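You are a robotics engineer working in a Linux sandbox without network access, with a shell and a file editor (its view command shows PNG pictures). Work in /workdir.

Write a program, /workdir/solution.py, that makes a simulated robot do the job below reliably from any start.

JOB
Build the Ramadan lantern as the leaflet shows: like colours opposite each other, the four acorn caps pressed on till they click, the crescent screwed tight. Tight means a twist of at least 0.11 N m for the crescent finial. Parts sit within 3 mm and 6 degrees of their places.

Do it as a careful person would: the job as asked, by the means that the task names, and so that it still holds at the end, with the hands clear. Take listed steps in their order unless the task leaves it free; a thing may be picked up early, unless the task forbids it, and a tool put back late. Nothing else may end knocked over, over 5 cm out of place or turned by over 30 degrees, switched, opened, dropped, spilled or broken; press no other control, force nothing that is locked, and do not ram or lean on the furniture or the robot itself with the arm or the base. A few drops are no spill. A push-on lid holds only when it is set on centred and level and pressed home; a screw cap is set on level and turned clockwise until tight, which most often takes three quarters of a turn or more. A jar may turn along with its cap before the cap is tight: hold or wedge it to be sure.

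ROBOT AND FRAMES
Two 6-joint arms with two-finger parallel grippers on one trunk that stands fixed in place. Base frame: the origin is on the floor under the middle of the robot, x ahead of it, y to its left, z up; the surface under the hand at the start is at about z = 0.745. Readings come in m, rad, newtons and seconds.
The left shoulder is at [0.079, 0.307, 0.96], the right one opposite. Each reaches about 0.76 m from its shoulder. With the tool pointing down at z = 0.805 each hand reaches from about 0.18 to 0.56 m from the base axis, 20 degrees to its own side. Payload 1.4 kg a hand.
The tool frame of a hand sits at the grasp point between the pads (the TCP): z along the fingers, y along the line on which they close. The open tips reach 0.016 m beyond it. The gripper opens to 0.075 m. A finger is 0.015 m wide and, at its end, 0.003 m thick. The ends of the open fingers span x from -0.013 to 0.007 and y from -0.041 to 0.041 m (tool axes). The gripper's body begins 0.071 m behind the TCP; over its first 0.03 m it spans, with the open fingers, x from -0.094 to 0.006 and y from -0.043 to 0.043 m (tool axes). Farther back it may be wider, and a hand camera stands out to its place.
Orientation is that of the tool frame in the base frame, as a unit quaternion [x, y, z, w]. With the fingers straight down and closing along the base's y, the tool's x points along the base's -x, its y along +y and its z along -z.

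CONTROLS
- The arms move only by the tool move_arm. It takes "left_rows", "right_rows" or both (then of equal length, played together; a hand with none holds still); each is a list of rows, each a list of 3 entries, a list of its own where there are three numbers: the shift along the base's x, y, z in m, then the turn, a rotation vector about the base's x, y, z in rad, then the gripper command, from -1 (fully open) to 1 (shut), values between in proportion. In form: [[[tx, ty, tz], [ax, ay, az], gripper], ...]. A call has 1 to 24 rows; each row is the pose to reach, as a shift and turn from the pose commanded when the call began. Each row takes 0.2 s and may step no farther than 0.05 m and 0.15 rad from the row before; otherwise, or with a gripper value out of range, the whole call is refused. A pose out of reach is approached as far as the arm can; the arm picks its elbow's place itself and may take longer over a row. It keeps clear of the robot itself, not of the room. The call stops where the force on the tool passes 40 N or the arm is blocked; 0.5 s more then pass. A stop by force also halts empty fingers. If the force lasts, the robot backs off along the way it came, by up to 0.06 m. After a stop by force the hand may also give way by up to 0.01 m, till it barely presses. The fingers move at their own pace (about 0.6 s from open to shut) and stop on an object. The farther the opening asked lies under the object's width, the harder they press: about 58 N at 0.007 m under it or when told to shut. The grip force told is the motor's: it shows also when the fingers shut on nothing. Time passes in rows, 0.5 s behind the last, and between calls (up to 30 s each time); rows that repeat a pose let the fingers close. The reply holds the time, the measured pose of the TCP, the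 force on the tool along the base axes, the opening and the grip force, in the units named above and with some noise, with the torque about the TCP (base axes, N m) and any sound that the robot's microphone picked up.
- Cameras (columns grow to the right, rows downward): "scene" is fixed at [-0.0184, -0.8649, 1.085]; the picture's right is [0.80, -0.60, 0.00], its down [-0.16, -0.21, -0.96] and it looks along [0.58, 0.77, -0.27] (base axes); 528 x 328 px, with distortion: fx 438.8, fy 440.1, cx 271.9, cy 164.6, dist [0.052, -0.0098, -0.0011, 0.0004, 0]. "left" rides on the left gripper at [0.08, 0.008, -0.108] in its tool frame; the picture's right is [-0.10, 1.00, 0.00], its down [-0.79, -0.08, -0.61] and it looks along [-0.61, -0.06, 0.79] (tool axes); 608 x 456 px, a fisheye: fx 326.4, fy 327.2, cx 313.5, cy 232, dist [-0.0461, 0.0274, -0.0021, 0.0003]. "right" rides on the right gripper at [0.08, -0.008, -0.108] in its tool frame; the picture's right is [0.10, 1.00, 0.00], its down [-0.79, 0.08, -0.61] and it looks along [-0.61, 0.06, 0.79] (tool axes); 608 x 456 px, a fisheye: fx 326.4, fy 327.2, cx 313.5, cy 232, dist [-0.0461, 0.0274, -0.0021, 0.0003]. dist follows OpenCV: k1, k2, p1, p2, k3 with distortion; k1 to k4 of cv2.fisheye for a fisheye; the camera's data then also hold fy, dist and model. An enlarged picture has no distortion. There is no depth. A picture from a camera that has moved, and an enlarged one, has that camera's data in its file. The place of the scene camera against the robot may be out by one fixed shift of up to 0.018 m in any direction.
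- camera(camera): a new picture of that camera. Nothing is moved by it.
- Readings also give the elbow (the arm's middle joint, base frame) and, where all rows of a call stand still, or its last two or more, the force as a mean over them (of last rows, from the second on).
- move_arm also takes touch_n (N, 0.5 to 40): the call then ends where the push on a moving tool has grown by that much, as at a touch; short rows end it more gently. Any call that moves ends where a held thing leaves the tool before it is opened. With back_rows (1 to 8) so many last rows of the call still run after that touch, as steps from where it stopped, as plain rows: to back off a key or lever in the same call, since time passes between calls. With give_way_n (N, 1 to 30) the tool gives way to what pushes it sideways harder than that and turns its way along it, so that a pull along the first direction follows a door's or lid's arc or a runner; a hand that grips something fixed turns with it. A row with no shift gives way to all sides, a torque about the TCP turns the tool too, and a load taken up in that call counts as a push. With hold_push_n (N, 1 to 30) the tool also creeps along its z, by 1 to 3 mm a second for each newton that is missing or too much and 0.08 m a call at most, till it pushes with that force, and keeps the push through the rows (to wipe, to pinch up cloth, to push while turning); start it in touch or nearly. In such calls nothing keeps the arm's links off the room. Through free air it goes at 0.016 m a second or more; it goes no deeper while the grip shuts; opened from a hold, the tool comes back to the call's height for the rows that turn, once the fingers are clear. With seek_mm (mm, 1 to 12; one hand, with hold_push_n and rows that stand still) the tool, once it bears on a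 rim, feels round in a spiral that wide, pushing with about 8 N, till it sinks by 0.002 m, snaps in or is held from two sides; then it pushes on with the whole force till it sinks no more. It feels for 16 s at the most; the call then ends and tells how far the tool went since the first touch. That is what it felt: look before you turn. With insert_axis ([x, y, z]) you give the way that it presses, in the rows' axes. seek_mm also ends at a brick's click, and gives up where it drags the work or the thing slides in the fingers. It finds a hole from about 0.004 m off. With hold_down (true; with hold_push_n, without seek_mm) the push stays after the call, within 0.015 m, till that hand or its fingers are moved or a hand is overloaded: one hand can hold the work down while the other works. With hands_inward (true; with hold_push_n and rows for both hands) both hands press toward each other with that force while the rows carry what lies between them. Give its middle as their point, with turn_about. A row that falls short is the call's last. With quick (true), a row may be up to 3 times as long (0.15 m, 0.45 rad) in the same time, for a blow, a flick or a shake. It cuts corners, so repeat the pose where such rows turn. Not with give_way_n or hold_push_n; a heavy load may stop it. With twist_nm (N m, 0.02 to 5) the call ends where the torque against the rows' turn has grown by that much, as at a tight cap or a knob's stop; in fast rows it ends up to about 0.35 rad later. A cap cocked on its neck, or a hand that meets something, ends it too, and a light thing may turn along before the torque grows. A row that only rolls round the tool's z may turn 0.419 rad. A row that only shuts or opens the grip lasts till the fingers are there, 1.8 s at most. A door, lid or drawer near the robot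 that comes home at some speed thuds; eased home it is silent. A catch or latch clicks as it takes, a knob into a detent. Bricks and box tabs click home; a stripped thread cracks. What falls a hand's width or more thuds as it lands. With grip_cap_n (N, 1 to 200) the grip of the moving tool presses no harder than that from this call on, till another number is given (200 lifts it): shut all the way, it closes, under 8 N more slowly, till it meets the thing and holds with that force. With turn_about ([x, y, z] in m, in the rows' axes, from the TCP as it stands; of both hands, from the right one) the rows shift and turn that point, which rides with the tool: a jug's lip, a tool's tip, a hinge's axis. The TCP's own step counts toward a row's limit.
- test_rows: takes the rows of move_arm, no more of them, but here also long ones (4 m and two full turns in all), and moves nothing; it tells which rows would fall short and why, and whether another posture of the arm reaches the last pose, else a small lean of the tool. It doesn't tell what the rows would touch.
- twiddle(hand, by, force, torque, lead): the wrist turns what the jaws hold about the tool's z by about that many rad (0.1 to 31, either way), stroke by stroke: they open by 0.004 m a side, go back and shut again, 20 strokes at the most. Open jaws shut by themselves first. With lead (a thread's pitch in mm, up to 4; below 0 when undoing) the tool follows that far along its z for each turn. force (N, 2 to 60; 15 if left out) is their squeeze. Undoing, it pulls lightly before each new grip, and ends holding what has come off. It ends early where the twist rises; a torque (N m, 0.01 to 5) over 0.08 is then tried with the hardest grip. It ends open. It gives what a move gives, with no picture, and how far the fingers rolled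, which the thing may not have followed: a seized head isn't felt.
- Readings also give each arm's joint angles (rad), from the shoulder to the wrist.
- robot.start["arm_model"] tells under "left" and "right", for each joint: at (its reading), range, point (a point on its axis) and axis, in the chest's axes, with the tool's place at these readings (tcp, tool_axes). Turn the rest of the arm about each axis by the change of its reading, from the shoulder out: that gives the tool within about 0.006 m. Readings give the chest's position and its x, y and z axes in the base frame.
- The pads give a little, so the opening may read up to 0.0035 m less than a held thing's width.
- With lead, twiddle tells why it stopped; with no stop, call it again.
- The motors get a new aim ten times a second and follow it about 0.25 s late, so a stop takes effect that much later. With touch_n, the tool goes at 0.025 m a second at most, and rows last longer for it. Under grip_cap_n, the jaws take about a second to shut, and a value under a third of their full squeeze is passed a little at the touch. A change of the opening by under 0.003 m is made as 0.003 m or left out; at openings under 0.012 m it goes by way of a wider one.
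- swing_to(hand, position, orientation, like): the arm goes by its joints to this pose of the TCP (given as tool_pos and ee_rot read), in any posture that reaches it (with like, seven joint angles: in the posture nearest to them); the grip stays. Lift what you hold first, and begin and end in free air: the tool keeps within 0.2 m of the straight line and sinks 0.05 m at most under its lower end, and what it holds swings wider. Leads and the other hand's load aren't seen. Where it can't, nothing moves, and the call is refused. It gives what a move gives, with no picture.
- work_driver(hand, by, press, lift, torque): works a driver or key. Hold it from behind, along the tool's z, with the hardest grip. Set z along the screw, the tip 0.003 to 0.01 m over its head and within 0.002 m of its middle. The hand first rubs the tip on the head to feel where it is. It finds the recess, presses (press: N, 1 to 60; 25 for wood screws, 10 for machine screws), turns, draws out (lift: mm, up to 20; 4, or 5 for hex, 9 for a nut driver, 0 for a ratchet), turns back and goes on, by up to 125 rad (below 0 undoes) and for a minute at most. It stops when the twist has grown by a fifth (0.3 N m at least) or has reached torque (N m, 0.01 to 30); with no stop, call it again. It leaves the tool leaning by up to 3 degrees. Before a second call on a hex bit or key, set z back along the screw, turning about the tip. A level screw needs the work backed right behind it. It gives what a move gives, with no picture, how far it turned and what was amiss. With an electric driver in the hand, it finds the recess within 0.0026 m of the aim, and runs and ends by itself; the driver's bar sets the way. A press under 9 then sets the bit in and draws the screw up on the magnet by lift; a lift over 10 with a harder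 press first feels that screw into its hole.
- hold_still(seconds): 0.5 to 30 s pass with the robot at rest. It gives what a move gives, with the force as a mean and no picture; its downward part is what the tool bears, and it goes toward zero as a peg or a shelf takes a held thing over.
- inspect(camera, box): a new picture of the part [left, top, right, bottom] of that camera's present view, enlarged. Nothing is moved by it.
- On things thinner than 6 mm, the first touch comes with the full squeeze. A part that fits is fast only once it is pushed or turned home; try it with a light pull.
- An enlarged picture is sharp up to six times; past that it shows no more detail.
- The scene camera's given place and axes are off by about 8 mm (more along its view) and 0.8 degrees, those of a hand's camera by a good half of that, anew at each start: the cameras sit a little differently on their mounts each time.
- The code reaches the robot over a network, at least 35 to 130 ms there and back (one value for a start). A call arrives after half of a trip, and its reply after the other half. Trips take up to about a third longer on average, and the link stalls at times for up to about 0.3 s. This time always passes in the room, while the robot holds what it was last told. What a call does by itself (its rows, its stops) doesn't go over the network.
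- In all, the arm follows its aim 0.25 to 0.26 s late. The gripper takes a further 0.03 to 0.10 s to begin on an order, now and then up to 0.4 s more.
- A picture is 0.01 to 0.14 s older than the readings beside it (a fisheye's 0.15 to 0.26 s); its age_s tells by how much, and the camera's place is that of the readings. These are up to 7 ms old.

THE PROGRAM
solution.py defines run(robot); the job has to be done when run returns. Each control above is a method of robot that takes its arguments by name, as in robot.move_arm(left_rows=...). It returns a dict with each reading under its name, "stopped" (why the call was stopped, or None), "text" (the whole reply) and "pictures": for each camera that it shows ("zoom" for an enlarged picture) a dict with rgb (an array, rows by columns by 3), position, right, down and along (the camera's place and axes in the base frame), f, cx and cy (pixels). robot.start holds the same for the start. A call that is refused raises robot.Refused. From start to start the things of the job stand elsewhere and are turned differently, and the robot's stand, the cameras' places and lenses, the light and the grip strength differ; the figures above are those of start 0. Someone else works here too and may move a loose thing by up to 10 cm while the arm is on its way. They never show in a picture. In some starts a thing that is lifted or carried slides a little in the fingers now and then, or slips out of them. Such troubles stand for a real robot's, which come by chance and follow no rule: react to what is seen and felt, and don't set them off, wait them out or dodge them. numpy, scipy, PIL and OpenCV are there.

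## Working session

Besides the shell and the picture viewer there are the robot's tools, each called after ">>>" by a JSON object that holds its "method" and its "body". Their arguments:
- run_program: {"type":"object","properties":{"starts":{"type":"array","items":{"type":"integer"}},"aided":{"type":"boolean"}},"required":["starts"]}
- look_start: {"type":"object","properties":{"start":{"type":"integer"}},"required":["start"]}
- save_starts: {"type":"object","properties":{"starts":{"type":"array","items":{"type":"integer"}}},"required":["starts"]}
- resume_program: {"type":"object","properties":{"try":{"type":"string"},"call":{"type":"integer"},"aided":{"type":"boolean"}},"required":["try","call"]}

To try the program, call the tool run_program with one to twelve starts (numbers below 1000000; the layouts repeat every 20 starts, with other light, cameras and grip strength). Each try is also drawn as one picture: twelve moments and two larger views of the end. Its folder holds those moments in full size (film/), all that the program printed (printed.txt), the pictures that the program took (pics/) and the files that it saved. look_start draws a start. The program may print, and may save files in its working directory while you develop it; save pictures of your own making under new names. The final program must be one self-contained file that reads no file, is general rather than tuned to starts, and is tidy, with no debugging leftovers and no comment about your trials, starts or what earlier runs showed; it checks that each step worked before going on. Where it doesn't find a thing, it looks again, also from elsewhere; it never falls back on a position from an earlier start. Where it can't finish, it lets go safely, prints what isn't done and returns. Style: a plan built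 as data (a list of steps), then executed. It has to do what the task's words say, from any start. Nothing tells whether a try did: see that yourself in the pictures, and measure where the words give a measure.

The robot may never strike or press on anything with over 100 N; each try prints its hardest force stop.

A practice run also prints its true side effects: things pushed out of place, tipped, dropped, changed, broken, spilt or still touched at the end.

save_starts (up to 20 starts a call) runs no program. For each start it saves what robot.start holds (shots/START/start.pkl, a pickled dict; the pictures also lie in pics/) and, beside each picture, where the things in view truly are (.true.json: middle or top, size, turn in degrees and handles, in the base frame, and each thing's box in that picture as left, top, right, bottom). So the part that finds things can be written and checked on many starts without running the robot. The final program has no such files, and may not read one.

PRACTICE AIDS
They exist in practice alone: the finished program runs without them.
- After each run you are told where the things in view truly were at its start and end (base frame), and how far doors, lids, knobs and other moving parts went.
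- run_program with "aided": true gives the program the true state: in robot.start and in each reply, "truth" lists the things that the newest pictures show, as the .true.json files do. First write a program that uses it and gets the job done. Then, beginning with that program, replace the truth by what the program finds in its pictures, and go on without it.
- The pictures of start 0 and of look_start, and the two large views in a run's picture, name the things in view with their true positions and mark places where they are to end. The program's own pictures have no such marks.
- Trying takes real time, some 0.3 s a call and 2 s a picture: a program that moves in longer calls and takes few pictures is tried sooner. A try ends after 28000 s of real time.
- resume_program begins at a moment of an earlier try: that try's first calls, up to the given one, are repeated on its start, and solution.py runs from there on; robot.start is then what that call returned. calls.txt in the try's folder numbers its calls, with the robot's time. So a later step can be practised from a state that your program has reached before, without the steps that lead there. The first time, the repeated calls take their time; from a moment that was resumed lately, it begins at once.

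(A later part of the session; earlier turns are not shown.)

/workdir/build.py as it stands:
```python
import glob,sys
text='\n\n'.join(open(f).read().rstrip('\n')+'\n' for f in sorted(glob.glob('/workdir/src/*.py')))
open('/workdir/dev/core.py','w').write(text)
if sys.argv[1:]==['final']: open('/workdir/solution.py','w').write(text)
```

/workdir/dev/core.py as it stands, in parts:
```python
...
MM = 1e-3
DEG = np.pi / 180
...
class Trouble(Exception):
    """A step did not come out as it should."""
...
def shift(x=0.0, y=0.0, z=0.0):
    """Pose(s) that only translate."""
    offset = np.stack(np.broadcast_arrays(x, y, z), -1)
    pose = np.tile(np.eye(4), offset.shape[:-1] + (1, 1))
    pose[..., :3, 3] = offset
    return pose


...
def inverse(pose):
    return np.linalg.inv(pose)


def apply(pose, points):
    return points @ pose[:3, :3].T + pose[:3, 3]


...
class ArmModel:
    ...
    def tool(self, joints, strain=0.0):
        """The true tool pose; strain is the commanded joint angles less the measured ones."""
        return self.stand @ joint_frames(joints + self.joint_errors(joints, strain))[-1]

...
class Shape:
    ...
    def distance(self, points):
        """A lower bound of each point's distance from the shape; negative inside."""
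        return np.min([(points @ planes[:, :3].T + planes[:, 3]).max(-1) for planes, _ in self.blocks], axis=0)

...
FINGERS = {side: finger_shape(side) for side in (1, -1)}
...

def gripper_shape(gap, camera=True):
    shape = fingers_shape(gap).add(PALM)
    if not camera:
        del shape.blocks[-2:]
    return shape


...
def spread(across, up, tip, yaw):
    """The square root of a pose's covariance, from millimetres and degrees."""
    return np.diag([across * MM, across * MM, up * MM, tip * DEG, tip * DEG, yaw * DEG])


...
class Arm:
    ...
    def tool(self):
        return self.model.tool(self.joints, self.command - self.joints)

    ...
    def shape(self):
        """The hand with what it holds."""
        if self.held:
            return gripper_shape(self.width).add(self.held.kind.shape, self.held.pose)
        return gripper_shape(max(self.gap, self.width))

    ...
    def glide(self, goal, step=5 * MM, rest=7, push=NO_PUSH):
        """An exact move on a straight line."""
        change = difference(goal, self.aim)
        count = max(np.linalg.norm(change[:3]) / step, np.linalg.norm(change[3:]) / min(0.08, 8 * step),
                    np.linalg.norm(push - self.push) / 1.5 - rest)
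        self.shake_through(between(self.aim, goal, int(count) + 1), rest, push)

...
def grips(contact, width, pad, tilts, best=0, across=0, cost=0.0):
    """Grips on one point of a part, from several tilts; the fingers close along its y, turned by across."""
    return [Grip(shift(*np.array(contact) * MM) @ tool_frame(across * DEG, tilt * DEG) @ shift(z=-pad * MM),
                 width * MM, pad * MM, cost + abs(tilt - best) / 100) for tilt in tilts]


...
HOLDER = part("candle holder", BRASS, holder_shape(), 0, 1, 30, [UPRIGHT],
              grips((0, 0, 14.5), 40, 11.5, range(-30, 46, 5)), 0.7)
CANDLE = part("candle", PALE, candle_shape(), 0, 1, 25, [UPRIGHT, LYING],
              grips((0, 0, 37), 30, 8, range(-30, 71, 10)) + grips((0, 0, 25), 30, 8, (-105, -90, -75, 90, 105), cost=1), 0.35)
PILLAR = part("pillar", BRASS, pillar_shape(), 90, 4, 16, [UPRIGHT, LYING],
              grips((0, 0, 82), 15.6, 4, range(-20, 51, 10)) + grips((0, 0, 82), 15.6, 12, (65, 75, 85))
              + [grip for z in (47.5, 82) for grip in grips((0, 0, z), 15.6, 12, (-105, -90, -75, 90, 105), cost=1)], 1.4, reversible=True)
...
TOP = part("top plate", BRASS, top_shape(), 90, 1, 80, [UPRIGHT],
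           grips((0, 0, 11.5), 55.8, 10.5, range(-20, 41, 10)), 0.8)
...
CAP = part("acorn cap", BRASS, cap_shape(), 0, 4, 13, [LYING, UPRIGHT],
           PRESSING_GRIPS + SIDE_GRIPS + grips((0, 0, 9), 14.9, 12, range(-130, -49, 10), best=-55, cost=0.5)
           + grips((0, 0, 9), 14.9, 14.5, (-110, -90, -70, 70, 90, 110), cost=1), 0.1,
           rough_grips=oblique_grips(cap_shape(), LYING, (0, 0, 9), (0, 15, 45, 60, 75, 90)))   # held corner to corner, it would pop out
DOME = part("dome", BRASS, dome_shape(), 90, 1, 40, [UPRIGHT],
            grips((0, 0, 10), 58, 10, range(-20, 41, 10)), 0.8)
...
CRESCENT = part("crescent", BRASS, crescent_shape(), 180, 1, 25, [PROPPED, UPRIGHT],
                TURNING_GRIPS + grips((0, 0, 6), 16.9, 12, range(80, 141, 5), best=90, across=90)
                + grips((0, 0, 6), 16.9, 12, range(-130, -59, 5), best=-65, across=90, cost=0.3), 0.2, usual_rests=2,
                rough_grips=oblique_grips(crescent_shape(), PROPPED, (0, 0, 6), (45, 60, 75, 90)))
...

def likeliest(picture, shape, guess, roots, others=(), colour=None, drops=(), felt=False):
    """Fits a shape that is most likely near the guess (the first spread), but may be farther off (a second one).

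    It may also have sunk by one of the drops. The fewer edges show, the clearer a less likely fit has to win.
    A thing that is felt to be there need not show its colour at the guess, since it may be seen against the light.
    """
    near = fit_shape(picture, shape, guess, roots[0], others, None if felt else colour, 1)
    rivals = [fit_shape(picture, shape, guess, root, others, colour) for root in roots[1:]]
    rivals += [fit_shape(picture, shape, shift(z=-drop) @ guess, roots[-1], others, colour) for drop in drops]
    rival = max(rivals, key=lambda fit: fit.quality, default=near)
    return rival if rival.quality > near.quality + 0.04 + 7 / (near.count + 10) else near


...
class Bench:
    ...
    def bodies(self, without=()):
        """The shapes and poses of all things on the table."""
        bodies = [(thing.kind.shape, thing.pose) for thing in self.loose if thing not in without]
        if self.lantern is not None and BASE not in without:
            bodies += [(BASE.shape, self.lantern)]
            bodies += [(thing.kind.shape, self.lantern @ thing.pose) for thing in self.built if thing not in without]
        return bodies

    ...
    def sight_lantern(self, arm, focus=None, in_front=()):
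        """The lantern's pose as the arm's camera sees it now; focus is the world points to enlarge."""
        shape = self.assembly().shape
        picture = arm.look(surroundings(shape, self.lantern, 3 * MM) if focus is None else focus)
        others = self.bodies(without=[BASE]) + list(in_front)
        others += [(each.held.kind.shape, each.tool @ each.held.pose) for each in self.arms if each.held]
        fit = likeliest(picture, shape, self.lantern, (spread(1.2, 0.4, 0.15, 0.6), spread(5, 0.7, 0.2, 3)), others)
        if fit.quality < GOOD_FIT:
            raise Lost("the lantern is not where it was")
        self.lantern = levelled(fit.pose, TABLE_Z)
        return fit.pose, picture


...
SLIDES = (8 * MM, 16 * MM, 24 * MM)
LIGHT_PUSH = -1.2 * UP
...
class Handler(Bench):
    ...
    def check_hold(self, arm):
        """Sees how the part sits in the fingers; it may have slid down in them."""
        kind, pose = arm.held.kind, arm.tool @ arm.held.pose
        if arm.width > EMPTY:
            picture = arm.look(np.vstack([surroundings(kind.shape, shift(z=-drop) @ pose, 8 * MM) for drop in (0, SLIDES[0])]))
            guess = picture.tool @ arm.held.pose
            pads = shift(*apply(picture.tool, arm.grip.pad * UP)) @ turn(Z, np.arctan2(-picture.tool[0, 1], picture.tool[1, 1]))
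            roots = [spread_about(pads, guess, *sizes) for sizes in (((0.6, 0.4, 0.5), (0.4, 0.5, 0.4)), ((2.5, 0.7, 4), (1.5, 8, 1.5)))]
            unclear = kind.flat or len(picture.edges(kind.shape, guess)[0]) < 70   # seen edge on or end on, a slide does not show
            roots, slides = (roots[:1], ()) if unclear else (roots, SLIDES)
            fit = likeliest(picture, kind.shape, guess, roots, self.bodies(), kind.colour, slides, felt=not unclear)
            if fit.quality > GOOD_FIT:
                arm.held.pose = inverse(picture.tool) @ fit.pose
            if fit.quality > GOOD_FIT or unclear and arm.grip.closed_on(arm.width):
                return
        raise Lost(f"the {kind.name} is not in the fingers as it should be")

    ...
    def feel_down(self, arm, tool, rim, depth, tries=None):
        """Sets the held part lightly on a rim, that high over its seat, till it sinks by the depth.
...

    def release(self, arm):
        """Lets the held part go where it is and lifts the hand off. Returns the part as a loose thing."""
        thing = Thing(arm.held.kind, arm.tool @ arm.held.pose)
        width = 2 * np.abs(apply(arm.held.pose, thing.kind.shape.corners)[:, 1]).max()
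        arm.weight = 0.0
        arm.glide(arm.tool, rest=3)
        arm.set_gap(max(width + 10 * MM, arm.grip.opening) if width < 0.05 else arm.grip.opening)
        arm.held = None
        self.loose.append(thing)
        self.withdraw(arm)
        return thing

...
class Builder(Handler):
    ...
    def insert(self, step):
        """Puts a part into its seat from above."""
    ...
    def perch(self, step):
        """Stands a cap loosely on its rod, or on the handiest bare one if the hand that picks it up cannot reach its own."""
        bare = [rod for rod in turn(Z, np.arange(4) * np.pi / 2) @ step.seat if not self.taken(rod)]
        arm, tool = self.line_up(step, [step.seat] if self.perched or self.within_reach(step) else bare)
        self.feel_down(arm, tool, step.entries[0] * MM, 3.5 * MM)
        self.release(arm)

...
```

```bash
cd /workdir && export OMP_NUM_THREADS=1 OPENBLAS_NUM_THREADS=1 && python3 - <<'E'
def sub(f,a,b):
    s=open(f).read(); assert s.count(a)==1,(f,a,s.count(a)); open(f,'w').write(s.replace(a,b))
import glob
shapes=[f for f in glob.glob('src/*.py') if 'def gripper_shape' in open(f).read()][0]
sub(shapes,'''def gripper_shape(gap, camera=True):''','''def pinched_width(shape, pose):
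    """How wide a part that has this pose in the tool's frame is between the pads."""
    points = apply(pose, shape.skin)
    across = points[FINGERS[1].distance(points * [1, 0, 1]) < 1.5 * MM, Y]
    return np.ptp(across) if len(across) else 0.0


def gripper_shape(gap, camera=True):''')
f='src/70_bench.py'
sub(f,'drops=(), felt=False):','drops=(), felt=None):')
sub(f,'''    A thing that is felt to be there need not show its colour at the guess, since it may be seen against the light.
''','''    A thing that is felt in the fingers, with that width, cannot have left the pads. Nor need it show its colour
    at the guess, since it may be seen against the light.
''')
sub(f,'''    rival = max(rivals, key=lambda fit: fit.quality, default=near)
    return rival if rival.quality > near.quality + 0.04 + 7 / (near.count + 10) else near
''','''    if felt:
        rivals = [fit for fit in rivals if pinched_width(shape, inverse(picture.tool) @ fit.pose) > felt - 1 * MM]
    handicaps = [0] + [0.04 + 7 / (min(fit.count, near.count) + 10) for fit in rivals]
    return max(zip([near] + rivals, handicaps), key=lambda pair: pair[0].quality - pair[1])[0]
''')
sub(f,'''        fit = likeliest(picture, shape, self.lantern, (spread(1.2, 0.4, 0.15, 0.6), spread(5, 0.7, 0.2, 3)), others)
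''','''        roots = spread(1.2, 0.4, 0.15, 0.6), spread(5, 0.7, 0.2, 3)
        if picture.tool[2, 2] > -0.55:   # the calibration does not cover a hand that is nearly level
            roots = spread(1.5, 2.5, 0.3, 0.6), spread(5, 3, 0.5, 3)
        fit = likeliest(picture, shape, self.lantern, roots, others)
''')
sub('src/80_hands.py','''            roots, slides = (roots[:1], ()) if unclear else (roots, SLIDES)
            fit = likeliest(picture, kind.shape, guess, roots, self.bodies(), kind.colour, slides, felt=not unclear)
''','''            roots, slides, felt = (roots[:1], (), None) if unclear else (roots, SLIDES, arm.width)
            fit = likeliest(picture, kind.shape, guess, roots, self.bodies(), kind.colour, slides, felt)
''')
sub('src/80_hands.py','''    def release(self, arm):''','''    def feel_support(self, arm, tool):
        """Makes sure that something bears the held part, which should keep the tool from sinking below that pose."""
        arm.glide(shift(z=-2 * MM) @ tool, 2 * MM, 4, 2 * LIGHT_PUSH)
        if arm.tool[2, 3] < tool[2, 3] - 4 * MM:
            arm.held.pose = inverse(arm.grip.pose)
            raise Trouble(f"nothing bears the {arm.held.kind.name}")

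    def release(self, arm):''')
sub('src/85_build.py','''        self.feel_down(arm, tool, step.entries[0] * MM, 3.5 * MM)
        self.release(arm)''','''        self.feel_support(arm, self.feel_down(arm, tool, step.entries[0] * MM, 3.5 * MM))
        self.release(arm)''')
E
python3 build.py && python3 - <<'E'
import sys; sys.path.insert(0,'dev')
from core import *
np.set_printoptions(suppress=True,precision=1,linewidth=180)
for k in (HOLDER,CANDLE,PILLAR,TOP,CAP,DOME,CRESCENT):
    worst=min(pinched_width(k.shape,inverse(g.pose))-g.width for g in k.grips)
    print(k.name,'worst nominal %.1f'%(worst*1e3))
    for g in k.grips[::max(1,len(k.grips)//4)]:
        print('    tilt %4.0f w %.1f'%(np.arctan2(-g.pose[2,0],-g.pose[2,2])/DEG,g.width*1e3),np.array([pinched_width(k.shape,inverse(g.pose)@shift(z=-d*MM)) for d in (0,3,6,9,13,16,24)])*1e3)
E
sed -n 1,200p dev/fake.py | head -70; cat dev/dry.py
```

```text
candle holder worst nominal -0.1
    tilt  -30 w 40.0 [39.9 39.9 39.9 39.9  0.   0.   0. ]
    tilt  -10 w 40.0 [39.9 39.9 39.9 39.9  0.   0.   0. ]
    tilt   10 w 40.0 [39.9 39.9 39.9 39.9  0.   0.   0. ]
    tilt   30 w 40.0 [39.9 39.9 39.9 39.9  0.   0.   0. ]
candle worst nominal -0.6
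    tilt  -30 w 30.0 [30.  30.  30.  30.  30.  30.   9.2]
    tilt   10 w 30.0 [30.  30.  30.  30.  30.  30.   9.2]
    tilt   50 w 30.0 [30.  30.  30.  30.  30.  30.   9.2]
    tilt  -90 w 30.0 [29.4 29.4 29.4 29.4 29.4 30.  30. ]
pillar worst nominal 0.0
    tilt  -20 w 15.6 [15.6 15.6 15.6 15.6 15.6 15.6 15.6]
    tilt   30 w 15.6 [15.6 15.6 15.6 15.6 15.6 15.6 15.6]
    tilt   85 w 15.6 [15.6 15.6 15.6 15.6 15.6 15.6  0. ]
    tilt  105 w 15.6 [15.6 15.6 15.6 15.6 15.6 15.6 15.6]
    tilt  105 w 15.6 [15.6 15.6 15.6 15.6 15.6 15.6  0. ]
top plate worst nominal 0.0
    tilt  -20 w 55.8 [55.8 55.8 55.8 55.8 55.8  0.   0. ]
    tilt  -10 w 55.8 [55.8 55.8 55.8 55.8  0.   0.   0. ]
    tilt    0 w 55.8 [55.8 55.8 55.8 55.8  0.   0.   0. ]
    tilt   10 w 55.8 [55.8 55.8 55.8 55.8  0.   0.   0. ]
    tilt   20 w 55.8 [101.6  55.8  55.8  55.8  55.8   0.    0. ]
    tilt   30 w 55.8 [107.6  55.8  55.8  55.8  53.8   0.    0. ]
    tilt   40 w 55.8 [107.6  55.8  55.8  55.8  55.8   0.    0. ]
acorn cap worst nominal -0.1
    tilt  -10 w 14.9 [14.8 14.8 14.8 13.6 10.2  0.   0. ]
    tilt   75 w 14.9 [14.8 14.8 14.8 14.8 11.8  8.8  0. ]
    tilt  115 w 14.9 [14.8 14.8 14.8 14.8 13.2  8.8  0. ]
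    tilt  -90 w 14.9 [14.8 14.8 14.8 14.8 14.8 13.6  0. ]
    tilt   70 w 14.9 [14.8 14.8 14.8 14.8 13.2  5.3  0. ]
dome worst nominal 0.0
    tilt  -20 w 58.0 [58.  58.  58.  58.  52.5 52.5 52.4]
    tilt  -10 w 58.0 [58.  58.  58.  58.  52.5 52.5 52.4]
    tilt    0 w 58.0 [58.  58.  58.  52.5 52.5 52.5 52.4]
    tilt   10 w 58.0 [58.  58.  58.  58.  52.5 52.5 52.4]
    tilt   20 w 58.0 [58.  58.  58.  58.  52.5 52.5 52.4]
    tilt   30 w 58.0 [58.  58.  58.  58.  52.5 52.5 52.4]
    tilt   40 w 58.0 [58.  58.  58.  58.  52.5 52.5 52.5]
crescent worst nominal 0.0
    tilt    0 w 5.0 [5. 5. 5. 5. 5. 5. 0.]
    tilt   85 w 16.9 [17.9 23.5 27.5 28.8 29.9 29.9 29.9]
    tilt  130 w 16.9 [16.9 16.9 18.4 23.5 28.8 29.5 29.9]
    tilt -100 w 16.9 [16.9 16.9 17.9 23.5 27.5 29.5 29.9]
"""offline check of syntax-level things"""
"""dry.py RUN... : runs the plan from state01 on an ideal robot with ideal sight (planning logic only)"""
import sys; sys.path.insert(0,'/workdir/dev')
import harness
from harness import *
import core,os
os.makedirs('/tmp/dry',exist_ok=True);os.chdir('/tmp/dry')
B=[None];TW=[0]
def play(s,commands,**o):
    before=s.joints;b=B[0];s.command=commands[-1];s.joints=s.goal.copy();s.heard+=' snap' if s.push[2]<-9 else '';NOW[0]+=.2*len(commands)+.6
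    if s.push[2]<-.5 and s.push[2]>-3: s.joints=s.model.joints(shift(z=-.0015)@s.aim)
    if sys._getframe(4).f_code.co_name=='start_thread' and not s.push[2] and s.aim[2,3]>s.model.tool(before)[2,3]+.003: s.joints=before
    s.width=s.gap if s.gap>0 else s.held_width
    if o.get('twist_nm'):
        TW[0]+=len(commands)*.035
        if TW[0]>8: s.joints=s.goal=before;return 'twist'
Arm.play=play
Arm.take_command=lambda s:None
def look(s,points=None): return Picture(s.lens,s.model,s.joints,s.command-s.joints,s.width)
Arm.look=look
rng=np.random.default_rng(0)
def fit(picture,shape,guess,root,others=(),colour=None,tries=3):
    who=sys._getframe(1).f_code.co_name;q=.8
    if who=='fit_resting': guess=sys._getframe(3).f_locals['pose'];k=sys._getframe(3).f_locals['kind'];guess=guess if B[0].on_lantern(k.middle(guess)) or guess[2,2]>.99 and k in STANDS else shift(z=B[0].table.floor(k.middle(guess))-apply(guess,k.shape.corners)[:,2].min())@guess
    return Fit(guess,q,spread(.3,.3,.2,.2)**2,100)
core.fit_shape=fit;core.likeliest=harness._lk;Bench.examine=harness._ex
_shut=Handler.shut
def shut(s,arm,grip,kind): arm.held_width=grip.width;_shut(s,arm,grip,kind)
Handler.shut=shut
V=len(sys.argv)==2
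def lg(*a):
    if V and str(a[0]).startswith(' >'): print(*a)
harness.log=lg
for run in sys.argv[1:]:
    b=load_state(f'/workdir/runs/{run}/state01.pkl',None);B[0]=b;[a.__dict__.update(held=None,grip=None,way_out=None) for a in b.arms];out=[];t00=time.time();NOW[0]=0
    for i,step in list(enumerate(PLAN))[1:]:
        t0=time.time()
        b.misses=Counter()
        try: step.action(b,step)
        except Trouble as e:
            out.append(f'{i}:{e}');pass
            for a in b.arms: a.held=a.way_out=None
            if step.seat is not None and step.action.__name__!='press':
                b.built.append(Thing(step.kind,step.seat))
                for t in b.loose:
                    if t.kind is step.kind: b.loose.remove(t);break
        if V: print(i,step.text,'%.1fs'%(time.time()-t0),'%.0f'%NOW[0])
    print(run,b.lantern[:2,3],'cpu %.0f sim %.0f'%(time.time()-t00,NOW[0]),out,flush=True)
```

```bash
cd /workdir && export OMP_NUM_THREADS=1 OPENBLAS_NUM_THREADS=1 && ls runs/031_start*/state01.pkl | head -3; (timeout 500 python3 dev/dry.py 031_start25 031_start40 & timeout 500 python3 dev/dry.py 031_start31 031_start36; wait) 2>&1 | tail; python3 build.py final && cp solution.py dev/final_043.py && python3 -m py_compile solution.py && diff dev/final_041.py solution.py
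```

```text
runs/031_start23/state01.pkl
runs/031_start25/state01.pkl
runs/031_start30/state01.pkl
031_start25 [ 0.378 -0.006] cpu 29 sim 1064 []
031_start31 [0.356 0.081] cpu 33 sim 1196 []
031_start40 [ 0.353 -0.032] cpu 33 sim 1025 []
031_start36 [0.352 0.019] cpu 36 sim 1030 []
505a506,512
> def pinched_width(shape, pose):
>     """How wide a part that has this pose in the tool's frame is between the pads."""
>     points = apply(pose, shape.skin)
>     across = points[FINGERS[1].distance(points * [1, 0, 1]) < 1.5 * MM, Y]
>     return np.ptp(across) if len(across) else 0.0
> 
> 
1462c1469
< def likeliest(picture, shape, guess, roots, others=(), colour=None, drops=(), felt=False):
---
> def likeliest(picture, shape, guess, roots, others=(), colour=None, drops=(), felt=None):
1466c1473,1474
<     A thing that is felt to be there need not show its colour at the guess, since it may be seen against the light.
---
>     A thing that is felt in the fingers, with that width, cannot have left the pads. Nor need it show its colour
>     at the guess, since it may be seen against the light.
1471,1472c1479,1482
<     rival = max(rivals, key=lambda fit: fit.quality, default=near)
<     return rival if rival.quality > near.quality + 0.04 + 7 / (near.count + 10) else near
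---
>     if felt:
>         rivals = [fit for fit in rivals if pinched_width(shape, inverse(picture.tool) @ fit.pose) > felt - 1 * MM]
>     handicaps = [0] + [0.04 + 7 / (min(fit.count, near.count) + 10) for fit in rivals]
>     return max(zip([near] + rivals, handicaps), key=lambda pair: pair[0].quality - pair[1])[0]
1779c1789,1792
<         fit = likeliest(picture, shape, self.lantern, (spread(1.2, 0.4, 0.15, 0.6), spread(5, 0.7, 0.2, 3)), others)
---
>         roots = spread(1.2, 0.4, 0.15, 0.6), spread(5, 0.7, 0.2, 3)
>         if picture.tool[2, 2] > -0.55:   # the calibration does not cover a hand that is nearly level
>             roots = spread(1.5, 2.5, 0.3, 0.6), spread(5, 3, 0.5, 3)
>         fit = likeliest(picture, shape, self.lantern, roots, others)
1962,1963c1975,1976
<             roots, slides = (roots[:1], ()) if unclear else (roots, SLIDES)
<             fit = likeliest(picture, kind.shape, guess, roots, self.bodies(), kind.colour, slides, felt=not unclear)
---
>             roots, slides, felt = (roots[:1], (), None) if unclear else (roots, SLIDES, arm.width)
>             fit = likeliest(picture, kind.shape, guess, roots, self.bodies(), kind.colour, slides, felt)
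2023a2037,2043
>     def feel_support(self, arm, tool):
>         """Makes sure that something bears the held part, which should keep the tool from sinking below that pose."""
>         arm.glide(shift(z=-2 * MM) @ tool, 2 * MM, 4, 2 * LIGHT_PUSH)
>         if arm.tool[2, 3] < tool[2, 3] - 4 * MM:
>             arm.held.pose = inverse(arm.grip.pose)
>             raise Trouble(f"nothing bears the {arm.held.kind.name}")
> 
2279c2299
<         self.feel_down(arm, tool, step.entries[0] * MM, 3.5 * MM)
---
>         self.feel_support(arm, self.feel_down(arm, tool, step.entries[0] * MM, 3.5 * MM))
```

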